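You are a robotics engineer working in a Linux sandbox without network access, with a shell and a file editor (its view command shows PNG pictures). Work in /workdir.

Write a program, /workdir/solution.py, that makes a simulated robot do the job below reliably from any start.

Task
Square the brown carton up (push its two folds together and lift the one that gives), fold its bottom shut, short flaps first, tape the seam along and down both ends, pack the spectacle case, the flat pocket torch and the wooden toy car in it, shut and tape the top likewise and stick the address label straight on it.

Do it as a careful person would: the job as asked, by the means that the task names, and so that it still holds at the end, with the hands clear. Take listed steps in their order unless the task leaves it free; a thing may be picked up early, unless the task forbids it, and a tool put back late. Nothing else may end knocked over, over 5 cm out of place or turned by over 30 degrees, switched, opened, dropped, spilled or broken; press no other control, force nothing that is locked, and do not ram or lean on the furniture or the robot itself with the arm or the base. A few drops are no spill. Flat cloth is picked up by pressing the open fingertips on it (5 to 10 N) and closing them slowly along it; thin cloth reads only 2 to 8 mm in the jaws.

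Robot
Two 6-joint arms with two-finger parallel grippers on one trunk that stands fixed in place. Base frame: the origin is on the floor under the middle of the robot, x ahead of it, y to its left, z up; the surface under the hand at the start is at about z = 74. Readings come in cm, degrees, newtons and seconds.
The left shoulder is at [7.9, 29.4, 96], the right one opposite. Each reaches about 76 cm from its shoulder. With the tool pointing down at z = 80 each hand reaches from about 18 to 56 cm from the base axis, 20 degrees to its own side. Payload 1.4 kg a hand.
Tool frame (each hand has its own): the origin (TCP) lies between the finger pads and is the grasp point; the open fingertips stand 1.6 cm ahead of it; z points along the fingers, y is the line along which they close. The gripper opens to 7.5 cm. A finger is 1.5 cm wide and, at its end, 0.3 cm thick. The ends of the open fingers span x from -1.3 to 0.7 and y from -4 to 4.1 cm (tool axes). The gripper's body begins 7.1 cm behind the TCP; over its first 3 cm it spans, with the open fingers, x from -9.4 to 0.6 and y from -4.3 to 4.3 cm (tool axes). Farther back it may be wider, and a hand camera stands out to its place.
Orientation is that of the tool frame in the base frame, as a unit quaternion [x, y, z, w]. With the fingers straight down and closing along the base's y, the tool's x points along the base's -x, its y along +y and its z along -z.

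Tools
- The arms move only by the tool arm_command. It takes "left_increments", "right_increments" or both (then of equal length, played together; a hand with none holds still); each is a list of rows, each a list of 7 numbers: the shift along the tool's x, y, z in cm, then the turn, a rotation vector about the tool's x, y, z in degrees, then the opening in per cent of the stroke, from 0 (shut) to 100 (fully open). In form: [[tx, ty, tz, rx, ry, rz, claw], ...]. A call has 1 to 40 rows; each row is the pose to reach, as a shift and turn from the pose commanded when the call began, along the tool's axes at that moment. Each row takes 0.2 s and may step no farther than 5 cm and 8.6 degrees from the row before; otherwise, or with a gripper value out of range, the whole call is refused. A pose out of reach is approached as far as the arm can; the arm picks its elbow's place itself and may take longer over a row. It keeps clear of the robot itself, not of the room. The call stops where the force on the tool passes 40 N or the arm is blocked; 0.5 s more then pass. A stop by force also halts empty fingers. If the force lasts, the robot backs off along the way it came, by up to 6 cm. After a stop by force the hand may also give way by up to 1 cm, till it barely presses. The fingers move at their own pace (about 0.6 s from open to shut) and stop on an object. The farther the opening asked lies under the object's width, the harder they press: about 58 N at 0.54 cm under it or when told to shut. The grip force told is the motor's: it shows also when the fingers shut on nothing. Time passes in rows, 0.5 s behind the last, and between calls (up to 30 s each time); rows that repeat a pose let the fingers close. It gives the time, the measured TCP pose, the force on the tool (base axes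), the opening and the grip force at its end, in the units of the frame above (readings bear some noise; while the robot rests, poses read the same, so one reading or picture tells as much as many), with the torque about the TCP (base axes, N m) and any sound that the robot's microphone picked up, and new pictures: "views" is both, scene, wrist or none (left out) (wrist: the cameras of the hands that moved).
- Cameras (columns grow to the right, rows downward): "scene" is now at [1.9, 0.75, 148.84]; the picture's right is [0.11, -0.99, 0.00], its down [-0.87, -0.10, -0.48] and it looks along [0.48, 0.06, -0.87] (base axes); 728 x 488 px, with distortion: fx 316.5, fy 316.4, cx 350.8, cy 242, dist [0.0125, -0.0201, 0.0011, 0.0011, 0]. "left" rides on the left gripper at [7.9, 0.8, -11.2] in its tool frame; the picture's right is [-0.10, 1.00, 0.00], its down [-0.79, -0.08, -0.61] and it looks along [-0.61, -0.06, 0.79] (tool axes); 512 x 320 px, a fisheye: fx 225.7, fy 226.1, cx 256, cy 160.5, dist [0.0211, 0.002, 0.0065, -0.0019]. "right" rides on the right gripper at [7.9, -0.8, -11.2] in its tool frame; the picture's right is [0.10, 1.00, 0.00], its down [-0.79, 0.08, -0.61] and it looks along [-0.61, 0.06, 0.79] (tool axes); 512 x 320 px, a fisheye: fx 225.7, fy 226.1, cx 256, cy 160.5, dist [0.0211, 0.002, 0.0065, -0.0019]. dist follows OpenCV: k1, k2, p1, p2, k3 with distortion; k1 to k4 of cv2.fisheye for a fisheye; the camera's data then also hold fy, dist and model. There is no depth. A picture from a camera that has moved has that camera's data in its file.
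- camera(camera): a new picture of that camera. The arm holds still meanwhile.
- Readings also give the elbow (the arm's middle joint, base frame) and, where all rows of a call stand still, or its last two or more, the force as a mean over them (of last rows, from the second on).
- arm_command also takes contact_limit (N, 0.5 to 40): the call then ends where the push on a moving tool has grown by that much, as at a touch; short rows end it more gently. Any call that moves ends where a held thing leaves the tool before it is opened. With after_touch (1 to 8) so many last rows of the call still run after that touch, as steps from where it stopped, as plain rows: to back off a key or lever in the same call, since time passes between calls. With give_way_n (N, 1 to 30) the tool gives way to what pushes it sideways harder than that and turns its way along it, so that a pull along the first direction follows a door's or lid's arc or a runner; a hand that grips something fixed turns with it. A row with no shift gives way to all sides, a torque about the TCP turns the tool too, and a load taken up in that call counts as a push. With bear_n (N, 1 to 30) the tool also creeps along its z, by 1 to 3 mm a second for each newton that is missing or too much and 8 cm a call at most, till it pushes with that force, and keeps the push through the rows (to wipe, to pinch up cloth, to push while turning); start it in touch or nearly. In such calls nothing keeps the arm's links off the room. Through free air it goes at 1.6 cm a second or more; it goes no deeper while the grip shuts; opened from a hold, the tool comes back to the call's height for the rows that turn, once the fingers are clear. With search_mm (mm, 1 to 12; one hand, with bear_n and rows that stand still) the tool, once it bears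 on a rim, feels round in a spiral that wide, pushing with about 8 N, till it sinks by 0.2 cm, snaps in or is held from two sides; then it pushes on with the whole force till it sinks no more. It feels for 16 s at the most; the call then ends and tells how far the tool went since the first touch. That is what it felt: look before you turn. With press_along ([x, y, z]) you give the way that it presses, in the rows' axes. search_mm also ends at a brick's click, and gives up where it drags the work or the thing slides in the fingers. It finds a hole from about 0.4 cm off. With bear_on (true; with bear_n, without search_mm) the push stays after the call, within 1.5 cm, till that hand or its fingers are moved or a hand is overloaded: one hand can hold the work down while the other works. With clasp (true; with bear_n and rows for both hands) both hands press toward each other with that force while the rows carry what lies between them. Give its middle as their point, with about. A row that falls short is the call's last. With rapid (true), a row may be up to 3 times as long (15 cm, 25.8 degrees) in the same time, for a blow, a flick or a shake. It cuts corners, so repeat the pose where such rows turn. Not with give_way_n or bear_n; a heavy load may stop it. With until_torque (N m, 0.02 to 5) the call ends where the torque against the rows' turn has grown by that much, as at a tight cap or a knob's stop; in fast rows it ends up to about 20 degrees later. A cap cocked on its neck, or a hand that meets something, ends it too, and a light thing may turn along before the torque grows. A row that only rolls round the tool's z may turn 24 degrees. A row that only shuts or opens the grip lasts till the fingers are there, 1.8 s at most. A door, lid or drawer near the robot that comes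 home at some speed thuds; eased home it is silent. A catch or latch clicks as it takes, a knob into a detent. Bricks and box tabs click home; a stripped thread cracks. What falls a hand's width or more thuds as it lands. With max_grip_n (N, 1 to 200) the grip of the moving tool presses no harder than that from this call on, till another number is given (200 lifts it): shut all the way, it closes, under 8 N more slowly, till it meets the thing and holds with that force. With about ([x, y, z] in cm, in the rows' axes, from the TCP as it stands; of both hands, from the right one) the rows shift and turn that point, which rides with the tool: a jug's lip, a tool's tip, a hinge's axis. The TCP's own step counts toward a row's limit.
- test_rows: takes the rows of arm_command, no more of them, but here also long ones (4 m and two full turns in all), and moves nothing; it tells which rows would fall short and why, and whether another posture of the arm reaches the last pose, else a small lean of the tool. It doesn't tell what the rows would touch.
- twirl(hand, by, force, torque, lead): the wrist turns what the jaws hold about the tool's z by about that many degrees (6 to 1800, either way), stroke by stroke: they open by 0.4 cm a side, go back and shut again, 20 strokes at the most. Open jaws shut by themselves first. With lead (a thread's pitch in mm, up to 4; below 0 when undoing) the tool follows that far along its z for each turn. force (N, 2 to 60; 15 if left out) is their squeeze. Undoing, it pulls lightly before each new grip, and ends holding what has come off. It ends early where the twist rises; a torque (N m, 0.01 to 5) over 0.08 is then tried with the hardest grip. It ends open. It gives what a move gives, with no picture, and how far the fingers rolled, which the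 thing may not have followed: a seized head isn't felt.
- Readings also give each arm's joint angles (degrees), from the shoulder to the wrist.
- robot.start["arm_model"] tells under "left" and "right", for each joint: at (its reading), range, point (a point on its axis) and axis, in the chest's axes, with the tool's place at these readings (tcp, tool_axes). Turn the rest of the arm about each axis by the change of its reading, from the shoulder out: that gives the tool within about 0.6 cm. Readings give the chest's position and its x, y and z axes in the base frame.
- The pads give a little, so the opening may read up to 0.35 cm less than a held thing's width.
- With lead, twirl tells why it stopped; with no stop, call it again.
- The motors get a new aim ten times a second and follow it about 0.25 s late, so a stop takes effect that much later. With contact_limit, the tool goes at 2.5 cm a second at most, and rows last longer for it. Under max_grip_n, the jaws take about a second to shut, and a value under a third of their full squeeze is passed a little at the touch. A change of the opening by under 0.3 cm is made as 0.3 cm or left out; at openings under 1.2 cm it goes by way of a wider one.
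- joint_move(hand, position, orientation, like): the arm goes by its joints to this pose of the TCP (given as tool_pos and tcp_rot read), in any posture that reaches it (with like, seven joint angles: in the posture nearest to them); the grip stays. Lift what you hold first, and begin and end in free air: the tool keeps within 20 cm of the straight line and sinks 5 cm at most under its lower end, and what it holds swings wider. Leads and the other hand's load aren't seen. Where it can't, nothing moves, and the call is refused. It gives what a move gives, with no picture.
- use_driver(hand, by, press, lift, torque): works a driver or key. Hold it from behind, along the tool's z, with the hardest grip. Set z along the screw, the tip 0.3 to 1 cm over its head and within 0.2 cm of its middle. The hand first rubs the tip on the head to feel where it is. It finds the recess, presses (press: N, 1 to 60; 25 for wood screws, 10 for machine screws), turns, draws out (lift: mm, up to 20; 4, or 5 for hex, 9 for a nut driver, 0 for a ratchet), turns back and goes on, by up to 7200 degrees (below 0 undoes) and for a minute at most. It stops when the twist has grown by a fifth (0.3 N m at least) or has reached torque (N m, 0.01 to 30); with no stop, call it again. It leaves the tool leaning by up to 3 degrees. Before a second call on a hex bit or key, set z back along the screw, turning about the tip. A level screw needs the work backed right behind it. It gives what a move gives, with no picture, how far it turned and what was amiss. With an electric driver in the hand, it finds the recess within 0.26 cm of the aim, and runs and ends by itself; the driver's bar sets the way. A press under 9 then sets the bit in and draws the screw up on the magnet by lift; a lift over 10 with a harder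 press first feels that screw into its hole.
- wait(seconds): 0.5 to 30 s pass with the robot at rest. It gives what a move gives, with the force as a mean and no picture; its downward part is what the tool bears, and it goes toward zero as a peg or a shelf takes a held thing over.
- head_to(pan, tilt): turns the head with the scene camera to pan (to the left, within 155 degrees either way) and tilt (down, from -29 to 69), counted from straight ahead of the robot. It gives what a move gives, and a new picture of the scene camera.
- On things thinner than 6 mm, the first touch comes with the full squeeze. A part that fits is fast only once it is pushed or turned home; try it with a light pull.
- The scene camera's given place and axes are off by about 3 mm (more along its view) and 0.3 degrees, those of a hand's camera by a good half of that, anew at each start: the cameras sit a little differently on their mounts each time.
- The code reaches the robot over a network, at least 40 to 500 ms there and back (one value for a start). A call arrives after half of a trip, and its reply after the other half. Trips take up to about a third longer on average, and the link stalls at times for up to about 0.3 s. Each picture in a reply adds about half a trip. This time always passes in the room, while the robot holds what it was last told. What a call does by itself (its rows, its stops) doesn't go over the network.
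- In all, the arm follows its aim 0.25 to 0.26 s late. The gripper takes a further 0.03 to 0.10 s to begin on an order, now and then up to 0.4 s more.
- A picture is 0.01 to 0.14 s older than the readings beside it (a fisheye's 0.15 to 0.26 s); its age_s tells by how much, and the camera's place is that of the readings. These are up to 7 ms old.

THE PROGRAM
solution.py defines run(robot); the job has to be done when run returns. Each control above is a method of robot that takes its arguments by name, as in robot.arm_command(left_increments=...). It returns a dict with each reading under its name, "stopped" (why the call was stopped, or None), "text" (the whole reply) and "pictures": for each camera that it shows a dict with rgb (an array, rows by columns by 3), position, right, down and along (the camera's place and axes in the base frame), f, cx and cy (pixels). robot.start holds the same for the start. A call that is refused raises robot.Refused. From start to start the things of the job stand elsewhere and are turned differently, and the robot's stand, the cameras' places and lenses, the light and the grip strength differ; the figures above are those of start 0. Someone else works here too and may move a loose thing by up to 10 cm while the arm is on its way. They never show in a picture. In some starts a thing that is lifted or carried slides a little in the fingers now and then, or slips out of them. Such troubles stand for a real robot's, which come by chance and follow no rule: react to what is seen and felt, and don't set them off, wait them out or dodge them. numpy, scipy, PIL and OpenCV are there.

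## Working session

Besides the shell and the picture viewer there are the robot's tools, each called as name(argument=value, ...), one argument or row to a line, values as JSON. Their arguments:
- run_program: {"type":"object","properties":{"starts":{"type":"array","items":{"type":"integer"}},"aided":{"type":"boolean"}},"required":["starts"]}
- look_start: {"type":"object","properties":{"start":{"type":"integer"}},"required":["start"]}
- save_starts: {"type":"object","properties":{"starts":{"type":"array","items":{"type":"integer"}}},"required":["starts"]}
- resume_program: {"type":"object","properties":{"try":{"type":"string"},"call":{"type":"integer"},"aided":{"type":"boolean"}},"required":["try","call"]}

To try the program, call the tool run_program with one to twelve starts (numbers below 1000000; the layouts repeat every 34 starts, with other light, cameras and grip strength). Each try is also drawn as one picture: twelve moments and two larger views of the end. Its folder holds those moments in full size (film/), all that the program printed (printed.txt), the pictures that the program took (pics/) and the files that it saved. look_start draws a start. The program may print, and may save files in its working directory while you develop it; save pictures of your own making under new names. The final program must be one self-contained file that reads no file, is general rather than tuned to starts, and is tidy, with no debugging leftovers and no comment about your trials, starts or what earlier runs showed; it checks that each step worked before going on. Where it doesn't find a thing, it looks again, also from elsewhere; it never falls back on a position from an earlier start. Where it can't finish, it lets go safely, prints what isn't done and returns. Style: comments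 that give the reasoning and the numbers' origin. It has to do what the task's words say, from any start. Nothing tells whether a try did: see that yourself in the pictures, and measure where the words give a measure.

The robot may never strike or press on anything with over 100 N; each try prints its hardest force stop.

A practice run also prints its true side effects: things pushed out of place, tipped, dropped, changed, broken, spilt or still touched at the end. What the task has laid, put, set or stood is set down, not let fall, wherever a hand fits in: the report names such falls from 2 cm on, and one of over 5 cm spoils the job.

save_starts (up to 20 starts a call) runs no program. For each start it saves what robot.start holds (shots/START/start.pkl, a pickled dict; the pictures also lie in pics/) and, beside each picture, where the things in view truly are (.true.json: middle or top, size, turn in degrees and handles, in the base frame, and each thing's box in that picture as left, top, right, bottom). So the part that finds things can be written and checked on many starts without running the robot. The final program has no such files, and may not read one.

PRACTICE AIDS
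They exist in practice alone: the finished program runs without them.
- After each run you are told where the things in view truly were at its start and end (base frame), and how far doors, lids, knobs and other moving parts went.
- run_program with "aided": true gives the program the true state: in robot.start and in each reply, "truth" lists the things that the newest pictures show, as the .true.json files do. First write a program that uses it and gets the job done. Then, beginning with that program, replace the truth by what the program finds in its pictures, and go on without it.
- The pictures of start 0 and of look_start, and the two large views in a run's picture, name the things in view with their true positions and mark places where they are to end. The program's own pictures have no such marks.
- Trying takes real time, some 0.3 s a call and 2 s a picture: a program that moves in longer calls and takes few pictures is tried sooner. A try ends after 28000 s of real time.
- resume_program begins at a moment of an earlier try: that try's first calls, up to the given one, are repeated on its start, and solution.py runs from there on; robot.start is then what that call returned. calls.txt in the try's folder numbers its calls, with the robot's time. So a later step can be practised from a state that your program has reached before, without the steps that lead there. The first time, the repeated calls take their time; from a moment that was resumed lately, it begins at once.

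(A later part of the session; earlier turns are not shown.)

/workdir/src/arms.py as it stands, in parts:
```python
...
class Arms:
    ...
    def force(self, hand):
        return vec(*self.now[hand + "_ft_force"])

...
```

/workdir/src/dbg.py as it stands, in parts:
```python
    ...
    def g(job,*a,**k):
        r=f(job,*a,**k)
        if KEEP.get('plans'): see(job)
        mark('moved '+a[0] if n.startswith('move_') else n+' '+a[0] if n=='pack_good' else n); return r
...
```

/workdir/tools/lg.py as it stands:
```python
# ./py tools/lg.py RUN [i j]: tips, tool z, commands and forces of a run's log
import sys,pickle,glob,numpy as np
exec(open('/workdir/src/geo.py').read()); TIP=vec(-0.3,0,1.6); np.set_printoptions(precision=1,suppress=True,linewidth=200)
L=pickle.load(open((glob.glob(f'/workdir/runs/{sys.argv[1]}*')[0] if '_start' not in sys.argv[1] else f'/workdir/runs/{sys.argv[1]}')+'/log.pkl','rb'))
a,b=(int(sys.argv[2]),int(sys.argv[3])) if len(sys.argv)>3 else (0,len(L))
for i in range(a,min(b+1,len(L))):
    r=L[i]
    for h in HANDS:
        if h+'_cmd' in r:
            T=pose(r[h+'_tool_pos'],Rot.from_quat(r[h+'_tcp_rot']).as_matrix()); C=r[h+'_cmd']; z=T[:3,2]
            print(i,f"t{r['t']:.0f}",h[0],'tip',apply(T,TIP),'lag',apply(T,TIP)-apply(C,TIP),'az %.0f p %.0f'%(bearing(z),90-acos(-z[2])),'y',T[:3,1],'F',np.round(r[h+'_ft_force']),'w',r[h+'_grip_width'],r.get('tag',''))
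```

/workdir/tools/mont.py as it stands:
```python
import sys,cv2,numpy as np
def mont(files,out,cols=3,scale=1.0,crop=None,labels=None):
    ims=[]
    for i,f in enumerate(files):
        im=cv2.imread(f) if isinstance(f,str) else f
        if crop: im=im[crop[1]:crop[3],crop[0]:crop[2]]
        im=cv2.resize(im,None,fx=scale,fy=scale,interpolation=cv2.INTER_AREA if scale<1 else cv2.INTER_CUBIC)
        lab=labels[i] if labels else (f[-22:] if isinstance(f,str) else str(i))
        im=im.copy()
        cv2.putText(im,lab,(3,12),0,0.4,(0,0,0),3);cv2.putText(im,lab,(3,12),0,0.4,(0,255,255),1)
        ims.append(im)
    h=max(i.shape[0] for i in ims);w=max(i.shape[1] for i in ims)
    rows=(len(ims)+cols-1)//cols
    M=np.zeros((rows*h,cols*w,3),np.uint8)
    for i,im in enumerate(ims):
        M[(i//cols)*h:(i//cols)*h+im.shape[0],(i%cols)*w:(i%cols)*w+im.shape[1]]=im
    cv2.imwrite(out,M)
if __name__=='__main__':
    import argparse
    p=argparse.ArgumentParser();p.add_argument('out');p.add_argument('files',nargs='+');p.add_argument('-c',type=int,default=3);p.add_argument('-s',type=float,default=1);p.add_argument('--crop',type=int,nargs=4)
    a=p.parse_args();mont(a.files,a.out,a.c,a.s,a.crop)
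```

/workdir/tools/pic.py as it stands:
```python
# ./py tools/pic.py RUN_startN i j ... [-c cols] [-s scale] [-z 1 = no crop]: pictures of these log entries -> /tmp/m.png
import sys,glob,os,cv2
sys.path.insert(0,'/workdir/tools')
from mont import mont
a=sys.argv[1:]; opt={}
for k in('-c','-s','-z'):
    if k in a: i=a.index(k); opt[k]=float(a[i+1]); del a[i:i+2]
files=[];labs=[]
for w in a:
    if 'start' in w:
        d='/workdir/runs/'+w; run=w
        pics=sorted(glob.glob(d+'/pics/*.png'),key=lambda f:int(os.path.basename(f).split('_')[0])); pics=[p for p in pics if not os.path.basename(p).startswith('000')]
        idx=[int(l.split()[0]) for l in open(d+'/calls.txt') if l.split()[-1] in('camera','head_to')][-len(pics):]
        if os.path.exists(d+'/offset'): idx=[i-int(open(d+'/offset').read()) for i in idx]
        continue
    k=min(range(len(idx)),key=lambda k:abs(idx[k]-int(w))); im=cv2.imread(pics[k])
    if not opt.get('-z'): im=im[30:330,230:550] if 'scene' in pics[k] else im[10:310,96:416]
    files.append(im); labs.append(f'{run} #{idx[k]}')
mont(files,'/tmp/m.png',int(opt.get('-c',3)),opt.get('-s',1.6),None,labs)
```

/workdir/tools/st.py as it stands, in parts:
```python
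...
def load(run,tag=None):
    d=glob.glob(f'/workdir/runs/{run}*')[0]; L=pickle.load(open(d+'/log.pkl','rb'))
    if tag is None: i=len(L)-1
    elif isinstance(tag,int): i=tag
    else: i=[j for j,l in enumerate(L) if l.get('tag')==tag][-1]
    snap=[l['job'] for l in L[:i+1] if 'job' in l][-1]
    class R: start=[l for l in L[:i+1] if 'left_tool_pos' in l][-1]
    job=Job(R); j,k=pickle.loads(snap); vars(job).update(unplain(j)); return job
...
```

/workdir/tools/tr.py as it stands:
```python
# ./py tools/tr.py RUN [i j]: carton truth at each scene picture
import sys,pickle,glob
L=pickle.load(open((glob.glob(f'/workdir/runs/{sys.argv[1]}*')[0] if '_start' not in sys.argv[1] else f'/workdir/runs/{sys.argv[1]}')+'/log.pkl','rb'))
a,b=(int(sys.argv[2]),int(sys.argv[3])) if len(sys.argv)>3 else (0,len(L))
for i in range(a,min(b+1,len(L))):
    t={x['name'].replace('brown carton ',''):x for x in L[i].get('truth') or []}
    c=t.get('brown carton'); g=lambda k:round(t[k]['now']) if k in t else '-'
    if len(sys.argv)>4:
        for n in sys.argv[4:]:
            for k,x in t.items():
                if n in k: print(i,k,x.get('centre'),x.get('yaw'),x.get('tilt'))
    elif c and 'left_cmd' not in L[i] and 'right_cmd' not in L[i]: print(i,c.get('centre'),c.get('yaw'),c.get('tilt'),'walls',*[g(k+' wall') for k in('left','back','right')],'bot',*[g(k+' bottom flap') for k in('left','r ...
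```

```bash
cd /workdir
cat > tools/lateral.py <<'E'
# true lateral roller offset (true - read) at hover, wall, after corner, mid, end for every pass
import sys,glob,os,io,contextlib,subprocess,pickle,re
for d in sorted(glob.glob('/workdir/runs/07[67]_*')):
    run=os.path.basename(d); L=pickle.load(open(d+'/log.pkl','rb'))
    for i,l in enumerate(L):
        if l.get('tag')=='press_long_flaps':
            sys.argv=['',run,str(i+1),str(min(i+48,len(L)-1))]; b=io.StringIO()
            with contextlib.redirect_stdout(b): exec(open('/workdir/tools/tape.py').read(),{'__name__':'x'})
            rows=[]
            for s in b.getvalue().split('\n'):
                m=re.match(r'(\d+) R roller \[(.*?)\] lean (\S+) F .*TRUE \[(.*?)\] lean (\S+)',s)
                if m: rows.append(([float(x) for x in m[2].split()],[float(x) for x in m[4].split()],float(m[3]),float(m[5])))
            if len(rows)<20: continue
            wall=[r for r in rows if r[1][0]<-12 and r[1][0]>-13.2 and r[1][2]<-1]; top=[r for r in rows[3:] if -9<r[1][0]<-5 and r[1][2]<1.5]; mid=[r for r in rows[3:] if -4<r[1][0]<4 and r[1][2]<1.5]; end=[r for r in rows if 12<r[1][0]<13.1 and r[1][2]<-1]
            f=lambda rs:('%5.1f(%4.1f)'%(sum(r[1][1] for r in rs)/len(rs),sum(r[1][1]-r[0][1] for r in rs)/len(rs))) if rs else '     -     '
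            print(run[:11].ljust(11),i,'hover',f(rows[:1]),'down',f(rows[1:2]),'wall',f(wall),'top',f(top),'mid',f(mid),'end',f(end),'z0 %.1f dz %.1f zend %.1f'%((wall or rows)[0][1][2],(wall or rows)[-1][1][2]-(wall or rows)[-1][0][2],min([r[1][2] for r in end] or [0])))
E
./py tools/lateral.py 2>&1 | tail -30
```

```text
076_start0  279 hover   1.0( 1.1) down   0.7( 2.4) wall      -      top      -      mid   2.9( 4.2) end   0.7( 4.0) z0 3.5 dz -1.5 zend -4.5
076_start17 233 hover   1.2( 1.1) down  -0.5( 0.8) wall  -0.6( 1.0) top  -0.3( 1.1) mid  -0.6( 1.4) end  -0.5( 0.4) z0 -5.8 dz 0.0 zend -4.9
076_start17 293 hover   1.5( 1.5) down  -0.4( 1.4) wall  -0.3( 1.6) top  -0.3( 1.6) mid  -0.4( 2.0) end  -1.5( 0.6) z0 -6.0 dz -0.1 zend -4.9
076_start22 190 hover   1.4( 1.4) down  -1.0( 0.8) wall  -0.8( 1.2) top  -0.1( 1.8) mid  -0.2( 1.6) end  -0.8( 0.7) z0 -6.0 dz -0.6 zend -4.9
076_start3  171 hover   0.4( 0.3) down   0.4( 0.3) wall   0.1( 0.3) top   0.0( 0.2) mid  -0.5(-0.2) end  -0.4(-0.7) z0 -4.9 dz 0.7 zend -5.1
077_start0  278 hover   1.4( 1.4) down  -1.2( 1.0) wall  -1.1( 1.2) top  -1.1( 1.0) mid  -0.1( 1.6) end      -      z0 -6.5 dz -1.0 zend 0.0
077_start0  355 hover   2.0( 2.1) down  -0.9( 1.3) wall  -0.9( 1.4) top  -0.6( 1.4) mid  -0.4( 2.0) end  -2.3( 0.4) z0 -6.5 dz -1.2 zend -4.6
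077_start0  427 hover   1.3( 1.5) down  -0.9( 1.2) wall  -1.0( 1.3) top  -0.7( 1.4) mid  -0.5( 1.8) end  -2.0( 1.2) z0 -6.3 dz -1.0 zend -3.0
077_start1  215 hover   0.4( 0.2) down  -1.1( 0.0) wall  -1.0( 0.2) top  -0.6( 0.3) mid   0.1( 0.0) end  -0.8(-0.8) z0 -6.7 dz -1.2 zend -5.4
077_start1  561 hover   0.4( 0.2) down  -0.8(-0.3) wall  -0.7(-0.2) top  -0.2(-0.0) mid   0.3( 0.2) end  -1.2(-0.7) z0 -6.5 dz -1.0 zend -5.8
077_start1  626 hover   0.0(-0.1) down  -0.7( 0.0) wall  -0.7(-0.0) top  -0.2( 0.2) mid   0.1( 0.4) end  -1.4(-0.6) z0 -6.4 dz -1.0 zend -5.6
077_start1  690 hover   0.3( 0.1) down  -0.8(-0.3) wall  -0.8(-0.1) top  -0.5( 0.0) mid   0.0( 0.2) end  -1.3(-0.6) z0 -6.4 dz -1.0 zend -5.4
077_start10 278 hover  -0.2(-0.3) down  -0.9(-0.7) wall  -0.7(-0.4) top  -0.6(-0.2) mid  -0.2(-0.4) end  -1.5(-1.7) z0 -6.0 dz -0.6 zend -5.1
077_start17 223 hover   1.0( 1.1) down  -1.2( 0.2) wall  -1.1( 0.5) top  -0.9( 0.5) mid  -0.8( 0.9) end  -0.7(-0.4) z0 -6.2 dz -0.4 zend -5.0
077_start17 505 hover   1.1( 1.1) down  -1.7(-0.4) wall  -1.6(-0.2) top  -1.0( 0.0) mid  -0.8( 0.6) end  -1.0(-0.8) z0 -6.7 dz -0.9 zend -5.3
077_start17 569 hover   2.1( 2.1) down  -0.1( 1.8) wall  -0.2( 2.0) top   0.1( 2.0) mid  -0.6( 2.3) end  -0.8( 1.2) z0 -5.9 dz -0.2 zend -5.3
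077_start17 630 hover   1.8( 1.8) down  -0.5( 1.3) wall  -0.5( 1.5) top  -0.2( 1.6) mid  -0.7( 2.0) end  -0.8( 1.2) z0 -5.9 dz 0.0 zend -5.4
077_start20 179 hover  -0.2(-0.3) down  -0.9(-0.6) wall  -0.9(-0.4) top  -0.3(-0.4) mid   0.0(-0.2) end  -1.0(-1.3) z0 -6.7 dz -1.2 zend -5.3
077_start20 498 hover   0.3( 0.0) down  -1.1(-0.1) wall  -1.1(-0.1) top  -0.6(-0.0) mid   0.3( 0.3) end  -1.5(-0.9) z0 -6.8 dz -1.5 zend -5.8
077_start20 569 hover   0.1( 0.1) down  -0.8( 0.0) wall  -1.0(-0.1) top  -0.8(-0.0) mid   0.0( 0.5) end  -1.6(-0.9) z0 -6.8 dz -1.5 zend -5.8
077_start20 636 hover  -0.2(-0.2) down  -1.0(-0.4) wall  -1.1(-0.3) top  -0.8(-0.3) mid  -0.2( 0.1) end  -2.0(-1.2) z0 -6.5 dz -1.2 zend -5.6
```

```bash
cd /workdir && ./py tools/lg.py 077_start20 676 690 | cut -c1-170; ./py tools/tr.py 077_start20 676 690 "brown carton" | grep -v -e flap -e wall;  ./py tools/lg.py 077_start20 655 661 | cut -c1-170; ./py tools/pic.py 077_start20 662 683 689 -s 1.8
```

```text
676 t1488 r tip [29.8  4.3 94.2] lag [-0.6  1.7 -0.5] az 20 p 12 y [-0.4  0.5 -0.8] F [-2.  4. -2.] w 2.19 
677 t1490 r tip [31.1  2.8 95.9] lag [-0.6  1.8 -0.6] az 21 p 14 y [-0.4  0.6 -0.7] F [-2.  5. -5.] w 2.19 
678 t1492 r tip [32.1  1.4 97. ] lag [-0.8  1.7 -0.7] az 23 p 15 y [-0.5  0.6 -0.6] F [-1.  4. -4.] w 2.19 
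679 t1496 r tip [ 32.    1.3 110.2] lag [-0.5 -0.  -1.4] az 29 p 18 y [-0.6  0.8 -0.3] F [ 1.  0. -5.] w 2.19 
680 t1497 l tip [ 44.  -10.2  89. ] lag [-0.   0.2 -0.9] az -94 p 27 y [ 0.6  0.3 -0.7] F [-0. -1. -4.] w 0.0 draw_tape
682 t1508 r tip [ 41.2 -64.4  78.7] lag [-1.1 -0.5 -0.8] az 17 p 73 y [ 0.3 -0.9  0. ] F [-2.  2. -3.] w 2.19 
683 t1509 r tip [ 41.7 -64.2  75.9] lag [-0.5 -0.3 -0.3] az 18 p 71 y [ 0.3 -0.9  0. ] F [-2.  3. -2.] w 2.19 
684 t1510 r tip [ 42.5 -63.8  75.2] lag [-0.3 -0.2 -0. ] az 20 p 69 y [ 0.3 -0.9 -0. ] F [-1.  2. -1.] w 2.19 
685 t1512 r tip [ 42.5 -63.8  75.2] lag [-0.2 -0.1  0. ] az 21 p 69 y [ 0.3 -0.9 -0. ] F [-1. -1.  1.] w 7.45 
686 t1513 r tip [ 42.6 -63.7  80.5] lag [-0.2 -0.  -0.3] az 22 p 69 y [ 0.3 -0.9 -0. ] F [ 0. -1. -1.] w 7.45 
687 t1516 r tip [  9.6 -54.5 102.3] lag [ 0.1 -0.1 -0.1] az -80 p 80 y [1.  0.1 0. ] F [ 0. -0.  1.] w 7.45 
688 t1522 l tip [  9.6  54.7 102.4] lag [0.2 0.3 0.1] az 80 p 80 y [-1.   0.1 -0. ] F [-0.  1.  1.] w 0.0 
676 brown carton [50.3, -15.4, 79.2] -54.0 90
677 brown carton [50.3, -15.4, 79.2] -54.0 90
678 brown carton [50.3, -15.4, 79.2] -54.0 90
679 brown carton [50.3, -15.4, 79.2] -54.0 90
680 brown carton [50.4, -14.6, 82.3] -54.0 98
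681 brown carton [50.5, -14.6, 82.5] -55.0 100
682 brown carton [50.5, -14.7, 82.6] -55.0 100
683 brown carton [50.5, -14.7, 82.6] -55.0 100
684 brown carton [50.5, -14.7, 82.6] -55.0 100
685 brown carton [50.5, -14.7, 82.6] -55.0 100
686 brown carton [50.5, -14.7, 82.7] -55.0 100
687 brown carton [50.5, -14.7, 82.7] -55.0 100
688 brown carton [12.6, 65.6, 11.3] -105.0 89
689 brown carton [12.6, 65.6, 11.3] -105.0 89
690 brown carton [12.6, 65.6, 11.3] -105.0 89
655 t1448 r tip [ 53.7 -28.6 105.6] lag [-0.2  0.3  0.1] az 38 p 19 y [-0.6  0.8  0.1] F [ 2. -0.  3.] w 2.19 
657 t1452 r tip [ 49.3 -23.1 106.4] lag [0.3 0.  0.3] az 34 p 19 y [-0.6  0.8 -0.1] F [ 1. -0.  1.] w 2.19 
658 t1455 r tip [ 44.7 -17.1 106.7] lag [ 0.1 -0.   0.3] az 32 p 19 y [-0.6  0.8 -0.2] F [ 2. -0.  1.] w 2.19 
659 t1457 l tip [36.5 -9.4 90.3] lag [ 0.1  0.1 -0. ] az -54 p 32 y [0.8 0.6 0. ] F [ 2. -2. -1.] w 3.5 
660 t1459 l tip [44.3 -9.9 88.8] lag [-0.1  0.1 -0. ] az -89 p 27 y [ 0.7  0.3 -0.6] F [-3.  1.  0.] w 0.0 
661 t1462 l tip [43.7 -9.6 84.9] lag [-0.1 -1.5  4.1] az -93 p 26 y [ 0.7  0.3 -0.7] F [ 0.  8. 22.] w 0.0 
```

View /tmp/m.png

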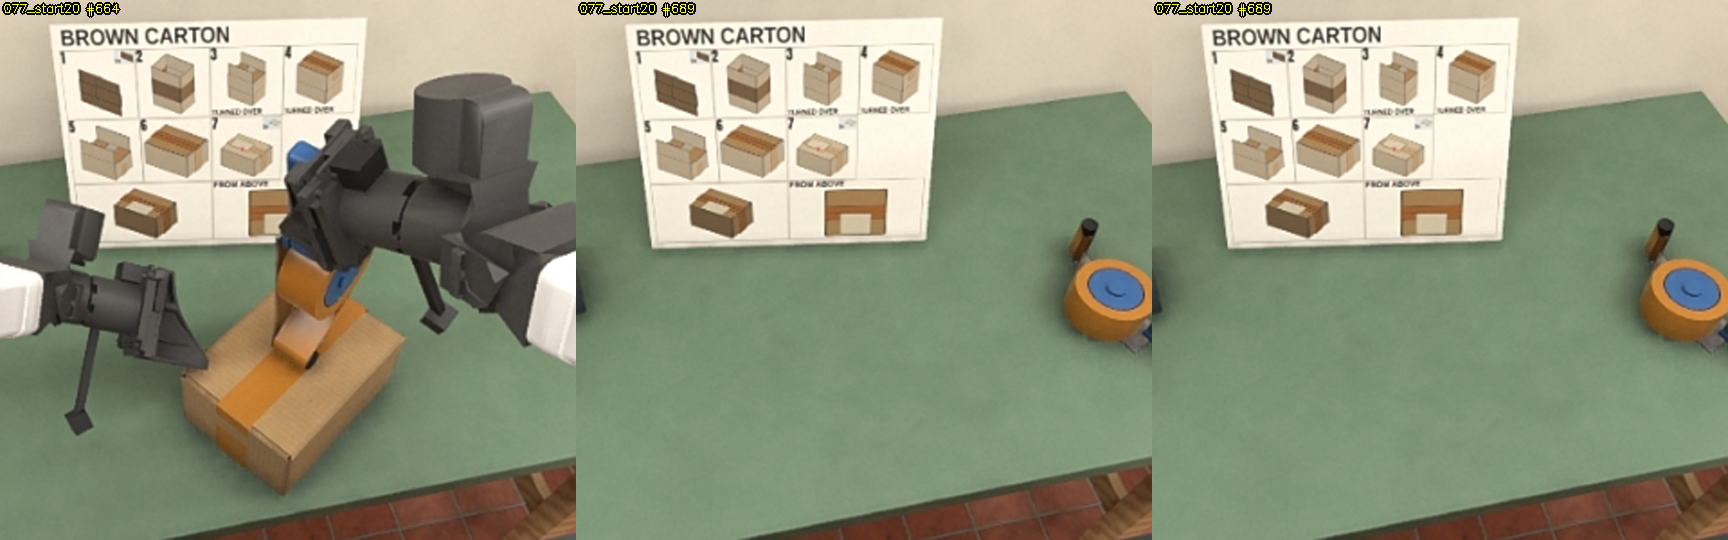

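```bash
cd /workdir && ./py tools/lg.py 077_start20 660 680 | grep ' l ' | cut -c1-170; ./py tools/lg.py 077_start20 590 613 | grep ' l ' | cut -c1-170; ./py tools/lg.py 076_start22 205 245 | grep ' l ' | cut -c1-170; cat > /tmp/z.py <<'E'
import sys,glob,os,cv2,numpy as np
def pic(run,i):
    d='/workdir/runs/'+run
    pics=[p for p in sorted(glob.glob(d+'/pics/*.png'),key=lambda f:int(os.path.basename(f).split('_')[0])) if not os.path.basename(p).startswith('000')]
    idx=[int(l.split()[0]) for l in open(d+'/calls.txt') if l.split()[-1] in('camera','head_to')][-len(pics):]
    k=min(range(len(idx)),key=lambda k:abs(idx[k]-i)); return cv2.imread(pics[k])
ims=[cv2.resize(pic(r,i)[170:290,280:400],None,fx=4.5,fy=4.5,interpolation=cv2.INTER_CUBIC) for r,i in(('077_start20',664),('077_start20',597),('076_start22',216))]
cv2.imwrite('/tmp/m.png',np.hstack(ims))
E
./py /tmp/z.py
```

```text
660 t1459 l tip [44.3 -9.9 88.8] lag [-0.1  0.1 -0. ] az -89 p 27 y [ 0.7  0.3 -0.6] F [-3.  1.  0.] w 0.0 
661 t1462 l tip [43.7 -9.6 84.9] lag [-0.1 -1.5  4.1] az -93 p 26 y [ 0.7  0.3 -0.7] F [ 0.  8. 22.] w 0.0 
662 t1463 l tip [43.7 -9.7 84.8] lag [-0.8 -1.2  4.1] az -94 p 26 y [ 0.6  0.3 -0.7] F [-3. 12. 23.] w 0.0 
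663 t1463 l tip [43.8 -9.9 84.8] lag [-1.3 -1.1  4.1] az -96 p 26 y [ 0.6  0.3 -0.7] F [-3. 12. 21.] w 0.0 
680 t1497 l tip [ 44.  -10.2  89. ] lag [-0.   0.2 -0.9] az -94 p 27 y [ 0.6  0.3 -0.7] F [-0. -1. -4.] w 0.0 draw_tape
592 t1325 l tip [36.  -8.9 90.4] lag [-0.  -0.1  0. ] az -54 p 32 y [0.8 0.6 0. ] F [ 2. -2. -1.] w 3.5 
593 t1327 l tip [44.1 -9.4 88.9] lag [-0.1  0.2  0.1] az -90 p 35 y [ 0.7  0.4 -0.6] F [-1. -0.  1.] w 0.0 
594 t1330 l tip [43.4 -9.3 84.9] lag [-0.1 -1.7  4. ] az -93 p 34 y [ 0.7  0.4 -0.6] F [-0.  8. 24.] w 0.0 
595 t1331 l tip [43.5 -9.6 84.8] lag [-0.8 -1.6  4. ] az -95 p 34 y [ 0.7  0.4 -0.6] F [-2.  8. 23.] w 0.0 
596 t1331 l tip [43.6 -9.7 84.8] lag [-1.3 -1.6  4. ] az -96 p 34 y [ 0.6  0.4 -0.7] F [-4.  8. 22.] w 0.0 
613 t1365 l tip [43.7 -9.9 89.5] lag [-0.1  0.1 -0.3] az -95 p 33 y [ 0.7  0.4 -0.7] F [ 0. -0. -1.] w 0.0 draw_tape
210 t586 l tip [ 39.8 -12.7  98.5] lag [ 0.1 -0.2 -0.2] az -51 p 30 y [ 0.8  0.6 -0. ] F [ 2. -2.  0.] w 3.46 
211 t588 l tip [ 46.1 -10.8  96.4] lag [ 0.1 -0.  -0. ] az -95 p 27 y [ 0.7  0.3 -0.6] F [-2.  1. -0.] w 0.0 
212 t592 l tip [ 45.  -10.7  93.3] lag [-0.7 -1.7  4.9] az -98 p 25 y [ 0.7  0.2 -0.7] F [ 1.  6. 23.] w 0.0 
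213 t593 l tip [ 45.2 -10.7  93.4] lag [-1.5 -1.6  5. ] az -100 p 24 y [ 0.7  0.2 -0.7] F [-3.  5. 23.] w 0.0 
214 t594 l tip [ 45.3 -10.7  93.3] lag [-2.1 -1.5  5. ] az -101 p 24 y [ 0.6  0.2 -0.7] F [-5.  5. 21.] w 0.0 
231 t633 l tip [ 45.7 -10.7  98. ] lag [ 0.4  0.  -0.3] az -100 p 25 y [ 0.7  0.2 -0.7] F [-2.  1. -2.] w 0.0 draw_tape
238 t660 l tip [  9.5  54.5 102.4] lag [0.1 0.1 0. ] az 80 p 80 y [-1.   0.1 -0. ] F [0. 2. 1.] w 0.0 
```

View /tmp/m.png

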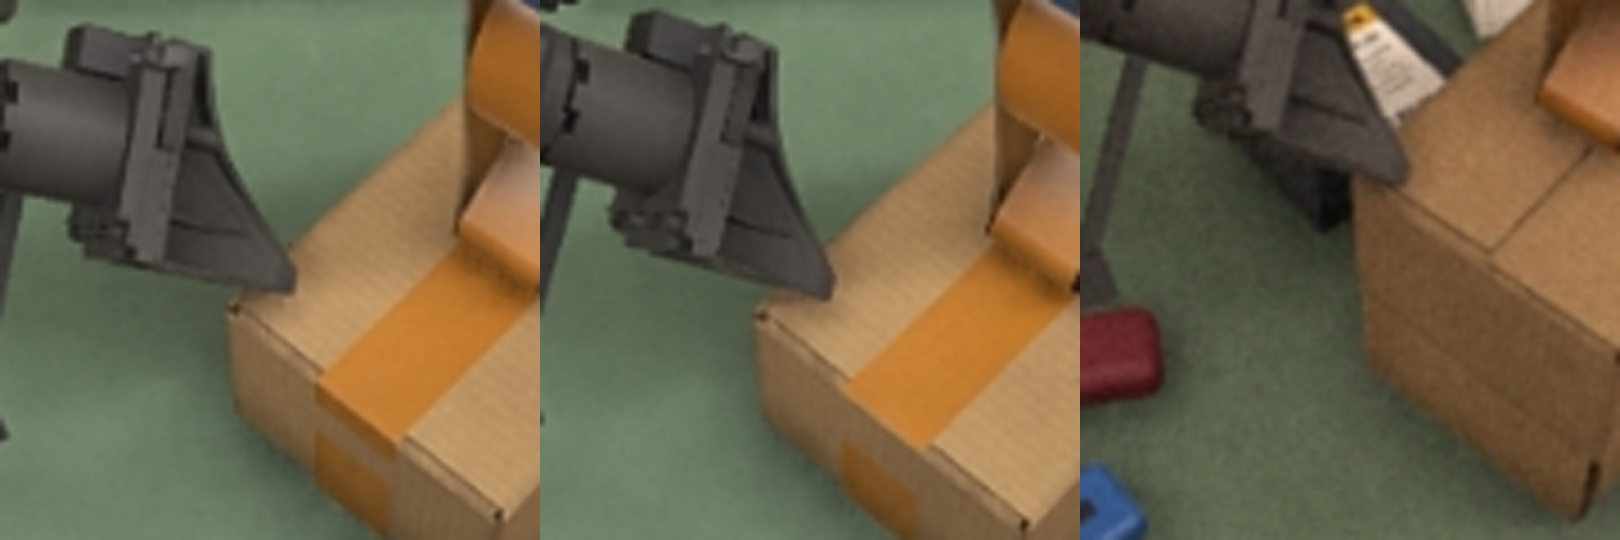

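```bash
cd /workdir
for s in 10; do echo "=== $s"; grep -v '^ *$' runs/077_start$s/printed.txt | cut -c1-170 | tail -14; done; for s in 22 7; do echo "=== $s"; grep -v '^ *$' runs/077_start$s/printed.txt | cut -c1-170 | tail -32; done
```

```text
=== 10
== shut_end #558 t1122 cpu44
   seen [ 46.2 -23.3  79.4] -58 90 moved [ 0.1 -0.2] err [-0.1 -0.2  0.1] 0 true shear [88.8] tilt 90
   seen [ 44.6 -18.8  79.4] -55 90 moved [0.6 0.7] err [-0.2 -0.2  0.1] 0 true shear [88.8] tilt 90
   seen [ 44.6 -18.8  79.4] -55 90 moved [ 0.1 -0. ] err [-0.2 -0.1  0.1] 0 true shear [88.8] tilt 90
   seen [ 45.1 -18.6  79.4] -56 90 moved [1.1 0.9] err [-0.1 -0.1  0.1] 1 true shear [88.8] tilt 90
   seen [ 45.  -18.7  79.4] -56 90 moved [-0.  -0.1] err [-0.2 -0.2  0.1] 1 true shear [88.8] tilt 90
   seen [ 45.1 -18.7  79.4] -56 90 moved [1.1 0.8] err [-0.1 -0.2  0.1] 1 true shear [88.8] tilt 90
== slide_to #573 t1156 cpu46
   seen [ 45.2 -18.6  79.4] -57 90 moved [0.1 0.1] err [ 0.  -0.2  0.1] 0 true shear [88.8] tilt 90
   seen [ 45.  -18.4  79.4] -57 90 moved [-0.1  0.3] err [-0.2  0.   0.2] 0 true shear [88.8] tilt 90
   dark 11 228 jut 0 105
== press_long_flaps #587 t1177 cpu47
  plan -5.8 hold the carton for the tape (7, 15, -90, -45) l mate@3=-1.2
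FAILED Failed('found no way to hold the carton for the tape') ['tape_seam:2209', 'draw_tape:2126', 'pin_plan:2113']
=== 22
   seen [ 36.3 -32.1  80.1] -127 46 moved [-0.1  0.1] err [-0.4 -0.5 -0. ] 0 true shear [45.0] tilt 0
== stand_up #66 t170 cpu19
   seen [ 42.3 -20.7  87. ] -56 56 moved [ 0.2 -2.5] err [ 0.1 -0.7 -0.7] 1 true shear [56.2] tilt 92
   seen [ 42.8 -21.   87. ] -58 56 moved [ 0.5 -0.2] err [ 0.6 -0.7 -0.7] -1 true shear [56.2] tilt 92
   seen [ 42.4 -24.   87. ] -60 90 moved [-0.6  0.2] err [-0.1 -0.5 -0. ] -1 true shear [90.1] tilt 90
== set_square #80 t214 cpu21
== moved tape gun #94 t242 cpu21
== slide_to #94 t242 cpu21
   seen [ 42.3 -24.   87. ] -59 90 moved [-0.  0.] err [-0.1 -0.5 -0. ] 0 true shear [90.1] tilt 90
== bend_short_flap #103 t272 cpu22
   seen [ 42.5 -24.5  87. ] -58 88 moved [ 0.1 -0.5] err [-0.1 -0.6 -0. ] 0 true shear [87.8] tilt 90
   seen [ 42.4 -24.4  87. ] -58 88 moved [-0.1  0. ] err [-0.1 -0.5 -0. ] 0 true shear [87.8] tilt 90
== iron_short_flap #109 t296 cpu23
   seen [ 42.4 -24.9  87. ] -58 90 moved [-0.1 -0.4] err [ 0.1 -0.8 -0. ] -1 true shear [87.6] tilt 90
   seen [ 42.5 -24.8  87. ] -58 90 moved [0.1 0.1] err [ 0.2 -0.7 -0. ] -1 true shear [87.6] tilt 90
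== bend_short_flap #119 t327 cpu24
   seen [ 43.  -25.4  87. ] -57 88 moved [ 0.6 -0.6] err [-0.1 -0.7 -0. ] 0 true shear [87.8] tilt 90
   seen [ 43.  -25.5  87. ] -57 88 moved [-0. -0.] err [-0.1 -0.8 -0. ] 0 true shear [87.8] tilt 90
== iron_short_flap #125 t352 cpu25
   seen [ 42.2 -23.9  87. ] -56 90 moved [-0.8  1.6] err [ 0.2 -1.1 -0. ] 1 true shear [87.3] tilt 90
   seen [ 42.1 -23.9  87. ] -56 90 moved [-0.1  0. ] err [ 0.1 -1.  -0. ] 1 true shear [87.3] tilt 90
   seen [ 41.9 -24.   87. ] -57 90 moved [-0.2 -0.1] err [ 0.1 -0.9 -0.2] 0 true shear [87.2] tilt 90
   seen [ 42.9 -24.1  87. ] -58 90 moved [-0.1  0.1] err [ 0.1 -0.9 -0.2] 0 true shear [87.2] tilt 90
== spread_near_flap #140 t388 cpu27
   seen [ 42.9 -24.1  87. ] -58 90 moved [ 0. -0.] err [ 0.1 -0.9 -0.2] 0 true shear [87.3] tilt 90
== hold_short_flaps #144 t401 cpu27
   seen [ 42.8 -25.4  87. ] -62 90 moved [-0.2 -1.2] err [ 0.8 -1.  -0.5] -1 true shear [87.6] tilt 87
   seen [ 35.9 -22.5  87. ] -74 90 moved [-6.9  2.9] err [-0.  -0.6 -0. ] 0 true shear [87.9] tilt 90
== finish_long_flap #160 t445 cpu28
   seen [ 33.4 -22.   87. ] -62 90 moved [-2.5  0.5] err [-0.1 -0.8 -0. ] 1 true shear [87.7] tilt 90
  plan -3.7 take a long flap (8.7, 70) l work4/ball8@3=-1.7
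FAILED Failed('found no way to take a long flap') ['shut_end:2061', 'pinch_long_flap:1913']
=== 7
   seen [ 46.3 -19.1  87. ] -58 59 moved [-0.1  0. ] err [ 0.1  0.5 -0.5] -1 true shear [59.2] tilt 90
   seen [ 45.5 -23.1  87. ] -58 90 moved [-0.5 -0.1] err [ 0.1  0.1 -0. ] 0 true shear [89.5] tilt 90
== set_square #243 t519 cpu49
== moved tape gun #255 t543 cpu49
== slide_to #255 t543 cpu49
   seen [ 45.5 -23.1  87. ] -58 90 moved [-0.  0.] err [ 0.   0.1 -0. ] 0 true shear [89.5] tilt 90
== bend_short_flap #264 t573 cpu49
   seen [ 45.1 -22.9  87. ] -57 90 moved [-0.4  0.2] err [-0.   0.1 -0. ] 0 true shear [89.1] tilt 90
   seen [ 45.1 -22.9  87. ] -57 90 moved [ 0. -0.] err [ 0.  0. -0.] 0 true shear [89.1] tilt 90
== iron_short_flap #270 t596 cpu50
   seen [ 44.7 -22.9  87. ] -57 90 moved [-0.4  0. ] err [ 0.  -0.1 -0. ] 0 true shear [87.6] tilt 90
   seen [ 44.8 -22.9  87. ] -57 90 moved [ 0.1 -0. ] err [ 0.1 -0.1 -0. ] 0 true shear [87.6] tilt 90
== bend_short_flap #280 t626 cpu51
   seen [ 45.  -22.8  87. ] -56 88 moved [0.4 0.1] err [-0.   0.1 -0. ] 1 true shear [87.7] tilt 90
   seen [ 45.1 -22.8  87. ] -57 88 moved [0.1 0. ] err [ 0.   0.1 -0. ] 0 true shear [87.7] tilt 90
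== iron_short_flap #286 t649 cpu52
   seen [ 44.5 -21.5  87. ] -56 90 moved [-0.5  1.3] err [ 0.3 -0.3 -0. ] 1 true shear [87.7] tilt 90
   seen [ 44.4 -21.4  87. ] -56 90 moved [-0.1  0. ] err [ 0.2 -0.3 -0. ] 1 true shear [87.7] tilt 90
   seen [ 44.5 -21.4  87. ] -56 90 moved [0.1 0. ] err [ 0.2 -0.3 -0.2] 1 true shear [87.7] tilt 90
   seen [ 45.9 -23.   87. ] -58 90 moved [-0.1 -0. ] err [ 0.1 -0.3 -0.4] 0 true shear [87.7] tilt 91
== spread_near_flap #301 t684 cpu54
   seen [ 46.  -22.9  87. ] -57 90 moved [0.1 0.1] err [ 0.1 -0.2 -0.2] 0 true shear [87.6] tilt 90
== hold_short_flaps #305 t697 cpu54
   seen [ 46.3 -23.9  87. ] -59 90 moved [ 0.3 -0.9] err [ 1.  -0.1 -0.5] 0 true shear [87.6] tilt 88
   seen [ 39.6 -21.6  87. ] -72 90 moved [-6.7  2.4] err [ 0.2  0.  -0. ] 0 true shear [87.7] tilt 90
== finish_long_flap #321 t740 cpu55
   seen [ 38.1 -21.8  87. ] -63 90 moved [-1.5 -0.2] err [ 0.2 -0.1 -0. ] 0 true shear [87.6] tilt 90
   seen [ 36.9 -22.2  87. ] -52 90 moved [-1.2 -0.5] err [ 0.4 -0.3 -0. ] 1 true shear [87.6] tilt 90
  plan -2.7 take a long flap (8.7, 70) l work4/ball8@3=-1.7
   seen [ 35.3 -22.3  87. ] -41 90 moved [-1.5 -0.1] err [ 0.6 -0.5 -0. ] 1 true shear [87.6] tilt 90
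  plan -6.0 take a long flap (8.7, 76) l work4/ball8@3=-2.0
FAILED Failed('found no way to take a long flap') ['shut_end:2061', 'pinch_long_flap:1913']
```

```bash
cd /workdir && ./py tools/lg.py 077_start22 140 166 | cut -c1-170; cat > /tmp/t.py <<'E'
import sys,pickle
L=pickle.load(open(f'/workdir/runs/{sys.argv[1]}/log.pkl','rb'))
for i in range(int(sys.argv[2]),min(len(L),int(sys.argv[3])+1)):
    t={x['name'].replace('brown carton ',''):x for x in L[i].get('truth') or []}
    c=t.get('brown carton'); g=lambda k:round(t[k]['now']) if k in t else '-'
    if c: print(i,'LR-'[0 if 'left_cmd' in L[i] else 1 if 'right_cmd' in L[i] else 2],c.get('centre'),c.get('yaw'),c.get('tilt'),'walls',*[g(k+' wall') for k in('left',)],'bot',*[g(k+' bottom flap') for k in('left','right','front','back')],'top',*[g(k+' top flap') for k in('left','right','front','back')],L[i].get('tag',''))
E
cp /tmp/t.py tools/tt.py; ./py tools/tt.py 077_start22 143 166
```

```text
140 t388 r tip [ 38.7 -37.8 101.8] lag [-0.  -0.  -0.1] az -31 p 55 y [0.8 0.5 0.3] F [ 0.  0. -1.] w 3.46 spread_near_flap
142 t390 l tip [ 46.5 -14.   98. ] lag [-0.1 -0.   0.4] az -60 p -1 y [0.9 0.5 0. ] F [-2.  2.  2.] w 0.27 
143 t397 r tip [ 42.6 -28.5 102.9] lag [-0.   0.  -0.1] az -51 p 54 y [-0.8 -0.6 -0. ] F [2. 1. 2.] w 0.0 
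144 t401 r tip [ 43.7 -30.   91.9] lag [ 0.7 -0.   1.1] az -52 p 54 y [-0.8 -0.6  0. ] F [2. 0. 9.] w 0.0 hold_short_flaps
145 t404 l tip [ 44.2 -15.5  97.9] lag [0.1 0.  1. ] az -60 p -1 y [0.7 0.4 0.5] F [1. 0. 2.] w 0.27 
146 t406 r tip [ 42.7 -28.4 102.7] lag [ 0.1  0.1 -0.3] az -51 p 54 y [-0.8 -0.6  0. ] F [-0.  0. -1.] w 0.0 
147 t410 l tip [ 41.6 -17.2  96.6] lag [-0.2 -0.4  2.9] az -60 p -5 y [0.2 0.2 0.9] F [-3.  3. 11.] w 0.27 
149 t417 r tip [ 46.8 -27.7  99.2] lag [-0.2 -0.1  0.1] az -31 p 65 y [ 0.5  0.9 -0. ] F [-2. -0. -2.] w 0.0 
150 t418 r tip [ 47.4 -27.6  96.6] lag [ 0.1 -0.   0.3] az -29 p 65 y [0.5 0.9 0. ] F [1. 2. 5.] w 0.0 
151 t420 r tip [ 47.5 -27.4  96.3] lag [0.3 0.1 0.3] az -28 p 65 y [0.5 0.9 0. ] F [0. 1. 6.] w 0.0 
152 t421 r tip [ 47.6 -27.4  96.1] lag [0.4 0.2 0.5] az -27 p 64 y [0.5 0.9 0. ] F [2. 1. 9.] w 0.0 
153 t422 r tip [ 47.7 -27.3  96. ] lag [0.5 0.2 0.7] az -27 p 64 y [0.5 0.9 0. ] F [-0. -0. 10.] w 0.0 
154 t424 l tip [ 42.  -16.9  96.6] lag [ 0.  -0.1  2.4] az -59 p -4 y [0.2 0.2 0.9] F [ 1. -2.  3.] w 1.56 
155 t426 l tip [ 39.5 -12.4  95.6] lag [ 0.3 -0.4  1.3] az -59 p 10 y [0.4 0.  0.9] F [ 1. -2.  0.] w 1.6 
156 t428 r tip [ 47.  -27.4  92.6] lag [1.1 0.1 1.2] az -28 p 65 y [0.5 0.9 0. ] F [ 0.  1. 17.] w 0.0 
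158 t442 r tip [ 47.  -27.5  99.2] lag [-0.1  0.1 -0. ] az -29 p 65 y [0.5 0.9 0. ] F [-2.  0. -1.] w 0.0 
159 t445 r tip [  9.2 -54.5 102.3] lag [-0.2 -0.1 -0.1] az -83 p 80 y [ 1.   0.1 -0. ] F [ 0. -1.  2.] w 0.0 
161 t449 l tip [ 23.1 -18.8 101.8] lag [-0.   0.1 -0. ] az -74 p 0 y [0.9 0.3 0.3] F [0. 0. 1.] w 5.51 
143 R [36.2, -27.5, 87.3] -58.0 91 walls 87 bot 46 73 -18 -2 top 0 - - 1 
144 R [36.4, -27.9, 87.1] -58.0 90 walls 88 bot 89 95 -22 -2 top - 0 0 1 hold_short_flaps
145 L [36.1, -28.1, 87.1] -59.0 90 walls 89 bot 91 98 -19 27 top 0 0 2 - 
146 R [36.0, -28.1, 87.1] -59.0 90 walls 89 bot 83 86 -18 27 top 0 - 2 1 
147 L [34.8, -28.3, 87.6] -61.0 87 walls 88 bot 87 89 -18 65 top 0 - 3 1 
148 - [34.8, -28.3, 87.6] -61.0 87 walls 88 bot 87 89 -18 65 top 0 - 3 1 
149 R [34.8, -28.3, 87.6] -61.0 87 walls 88 bot 87 89 -18 65 top 0 - 3 1 
150 R [34.8, -28.4, 87.6] -61.0 88 walls 88 bot 87 89 -18 65 top 0 0 - 1 
151 R [34.9, -28.4, 87.6] -60.0 89 walls 88 bot 87 89 -18 66 top 0 0 - 1 
152 R [34.9, -28.4, 87.6] -60.0 90 walls 88 bot 87 89 -18 66 top 0 0 - 1 
153 R [35.0, -28.4, 87.5] -60.0 90 walls 88 bot 87 89 -18 66 top 0 0 - 1 
154 L [34.3, -28.3, 87.1] -62.0 90 walls 88 bot 86 89 -18 58 top 0 0 - 0 
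155 L [31.1, -25.4, 87.1] -63.0 90 walls 88 bot 86 89 -18 52 top 0 0 - 0 
156 R [28.1, -24.2, 87.1] -74.0 90 walls 88 bot 85 89 -18 49 top 0 0 - 0 
157 - [28.1, -24.2, 87.1] -74.0 90 walls 88 bot 85 89 -18 48 top 0 0 - 0 
158 R [28.1, -24.2, 87.1] -74.0 90 walls 88 bot 85 89 -18 48 top 0 0 - 0 
159 R [28.1, -24.2, 87.1] -74.0 90 walls 88 bot 85 89 -18 48 top 0 - 1 0 
160 - [28.1, -24.2, 87.1] -74.0 90 walls 88 bot 85 89 -18 48 top 0 - 1 0 finish_long_flap
161 L [26.2, -25.0, 87.1] -63.0 90 walls 88 bot 83 88 -18 35 top 0 - 1 -1 
162 - [26.2, -25.0, 87.1] -63.0 90 walls 88 bot 82 88 -18 35 top 0 - 1 -1 
163 - [26.2, -25.0, 87.1] -63.0 90 walls 88 bot 82 - -18 - top 0 - 1 -1 
```

```bash
cd /workdir && cat > tools/handover.py <<'E'
import sys,pickle,glob,os,numpy as np
for d in sorted(glob.glob('/workdir/runs/%s*'%sys.argv[1])):
    L=pickle.load(open(d+'/log.pkl','rb'))
    def tr(i):
        t={x['name'].replace('brown carton ',''):x for x in L[i].get('truth') or []}; return t
    for i,l in enumerate(L):
        if l.get('tag')=='finish_long_flap':
            j=max(k for k in range(i-1) if 'left_cmd' not in L[k] and 'right_cmd' not in L[k] and 'left_cmd' in L[k-1] and 'right_cmd' in L[k+1])
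            e=[k for k in range(j,i) if 'left_cmd' in L[k]]
            t=tr(j); end='top' if 'left top flap' in t and t['left top flap']['now']>40 else 'bottom'
            g=lambda k:'/'.join(str(round(tr(k)[f'{n} {end} flap']['now'])) if f'{n} {end} flap' in tr(k) else '-' for n in('front','back'))
            c0,c1=t['brown carton'],tr(i)['brown carton']; f=L[j-1]
            print(os.path.basename(d).ljust(12),i,end[:3],'fold',g(j),'tilt',c0['tilt'],'lag %.1f F %d'%(f['left_tool_pos'][2]-f['left_cmd'][2,3],f['left_ft_force'][2]),'felt',g(e[0]-1),'eased',g(e[0]),'out',g(e[1]),'pressed',g(e[1]+1),'rest',g(i),'moved',np.round(np.subtract(c1['centre'],c0['centre'])[:2],1),c1['yaw']-c0['yaw'])
E
./py tools/handover.py 077; ./py tools/handover.py 076
```

```text
077_start0   238 bot fold -17/70 tilt 85 lag 1.9 F 9 felt -17/72 eased -17/69 out -17/69 pressed -17/90 rest -17/52 moved [-0.7 -0.6] 0.0
077_start0   259 bot fold 70/51 tilt 90 lag 1.0 F 2 felt 73/51 eased 72/51 out 72/51 pressed 90/51 rest 52/51 moved [0.3 0.4] 1.0
077_start1   174 bot fold -16/76 tilt 90 lag 0.5 F 2 felt -16/76 eased -16/75 out -16/76 pressed -16/90 rest -16/51 moved [-0.2 -0.2] 0.0
077_start1   196 bot fold 68/50 tilt 95 lag 1.0 F 3 felt 73/50 eased 72/50 out 72/50 pressed 90/50 rest 52/50 moved [0.9 0.4] 1.0
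077_start1   513 top fold 75/-19 tilt 90 lag 0.9 F 8 felt 75/-19 eased 74/-19 out 74/-19 pressed 90/-19 rest 50/-19 moved [ 0.  -0.1] 0.0
077_start1   536 top fold 50/70 tilt 88 lag 0.4 F 2 felt 50/72 eased 50/72 out 50/72 pressed 50/90 rest 50/50 moved [0.1 0.1] 0.0
077_start10  235 bot fold -17/73 tilt 90 lag 1.0 F 3 felt -17/74 eased -17/72 out -17/73 pressed -17/90 rest -17/50 moved [-0.2 -0.2] -1.0
077_start10  259 bot fold 73/48 tilt 94 lag 1.4 F 3 felt 77/48 eased 76/48 out 76/48 pressed 90/48 rest 52/48 moved [0.8 0.6] 1.0
077_start10  532 top fold 74/-18 tilt 90 lag 0.8 F 3 felt 75/-18 eased 76/-18 out 76/-18 pressed 90/-18 rest 51/-18 moved [0. 0.] 1.0
077_start10  557 top fold 51/75 tilt 90 lag 0.5 F 1 felt 51/77 eased 51/77 out 51/77 pressed 51/90 rest 51/53 moved [-0.1  0. ] 0.0
077_start17  183 bot fold -18/74 tilt 87 lag 0.5 F 3 felt -18/77 eased -18/76 out -18/77 pressed -18/90 rest -18/51 moved [-0.4 -0.2] -1.0
077_start17  203 bot fold 72/48 tilt 91 lag 0.9 F 2 felt 73/48 eased 68/48 out 68/48 pressed 90/48 rest 52/48 moved [0.5 0.4] 2.0
077_start17  460 top fold 75/-16 tilt 92 lag 0.3 F 0 felt 77/-16 eased 77/-16 out 77/-16 pressed 90/-16 rest 51/-16 moved [-0.1  0.1] 0.0
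077_start17  484 top fold 50/73 tilt 90 lag 0.5 F 4 felt 50/75 eased 50/75 out 50/75 pressed 50/90 rest 50/52 moved [0. 0.] 0.0
077_start20  137 bot fold -16/71 tilt 89 lag 1.7 F 8 felt -16/71 eased -16/66 out -16/66 pressed -16/90 rest -16/51 moved [-0.7  0. ] 0.0
077_start20  160 bot fold 72/50 tilt 93 lag 1.5 F 3 felt 75/50 eased 74/50 out 74/50 pressed 90/50 rest 52/50 moved [0.6 0.4] 1.0
077_start20  445 top fold 72/-18 tilt 90 lag 1.7 F 8 felt 72/-18 eased 70/-18 out 70/-18 pressed 90/-18 rest 51/-18 moved [-0.1 -0.1] 0.0
077_start20  469 top fold 50/73 tilt 89 lag 0.8 F 2 felt 50/74 eased 50/73 out 50/74 pressed 50/90 rest 50/52 moved [0.2 0. ] 0.0
077_start22  160 bot fold -18/65 tilt 87 lag 2.7 F 11 felt -18/66 eased -18/58 out -18/52 pressed -18/49 rest -18/48 moved [-6.7  4.1] -13.0
077_start3   146 bot fold -18/71 tilt 86 lag 0.1 F 2 felt -18/75 eased -18/75 out -18/74 pressed -18/90 rest -18/50 moved [-0.3  0.1] -1.0
077_start3   168 bot fold 73/47 tilt 91 lag 0.2 F 1 felt 74/47 eased 72/47 out 71/47 pressed 90/47 rest 51/47 moved [0.6 0.5] 1.0
077_start7   321 bot fold -17/70 tilt 88 lag 2.0 F 8 felt -17/71 eased -17/61 out -17/54 pressed -17/51 rest -17/50 moved [-6.7  3.9] -13.0
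076_start0   248 bot fold -18/73 tilt 86 lag 1.5 F 5 felt -18/74 eased -18/74 out -18/79 pressed -18/90 rest -18/51 moved [-0.4 -0.7] -1.0
076_start0   265 bot fold 69/50 tilt 91 lag 1.0 F 2 felt 76/50 eased 74/50 out 86/50 pressed 90/50 rest 53/50 moved [0.6 0.3] 7.0
076_start1   194 bot fold -17/75 tilt 90 lag 0.7 F 4 felt -17/75 eased -17/74 out -17/80 pressed -17/90 rest -17/51 moved [ 0.1 -0.2] 0.0
076_start1   211 bot fold 68/51 tilt 95 lag 1.0 F 2 felt 75/51 eased 77/51 out 78/51 pressed 90/51 rest 52/51 moved [1.2 0.4] 1.0
076_start17  201 bot fold -18/73 tilt 86 lag 0.7 F 2 felt -18/77 eased -18/76 out -18/84 pressed -18/90 rest -18/51 moved [-0.5 -0.1] -2.0
076_start17  218 bot fold 71/48 tilt 91 lag 1.0 F 2 felt 76/48 eased 77/48 out 78/48 pressed 90/48 rest 52/48 moved [0.6 0.5] 1.0
076_start22  156 bot fold -18/69 tilt 89 lag 2.1 F 9 felt -18/69 eased -18/69 out -18/80 pressed -18/90 rest -18/51 moved [-0.7  0.6] 0.0
076_start22  173 bot fold 68/50 tilt 95 lag 2.7 F 11 felt 69/50 eased 67/50 out 77/50 pressed 90/50 rest 52/50 moved [0.7 1.1] 1.0
076_start3   138 bot fold -18/72 tilt 87 lag 0.1 F 0 felt -18/75 eased -18/74 out -18/74 pressed -18/90 rest -18/50 moved [-0.1  0. ] -2.0
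076_start3   155 bot fold 73/47 tilt 90 lag 0.2 F 2 felt 77/47 eased 76/47 out 76/47 pressed 90/47 rest 52/47 moved [0.8 0.6] 3.0
```

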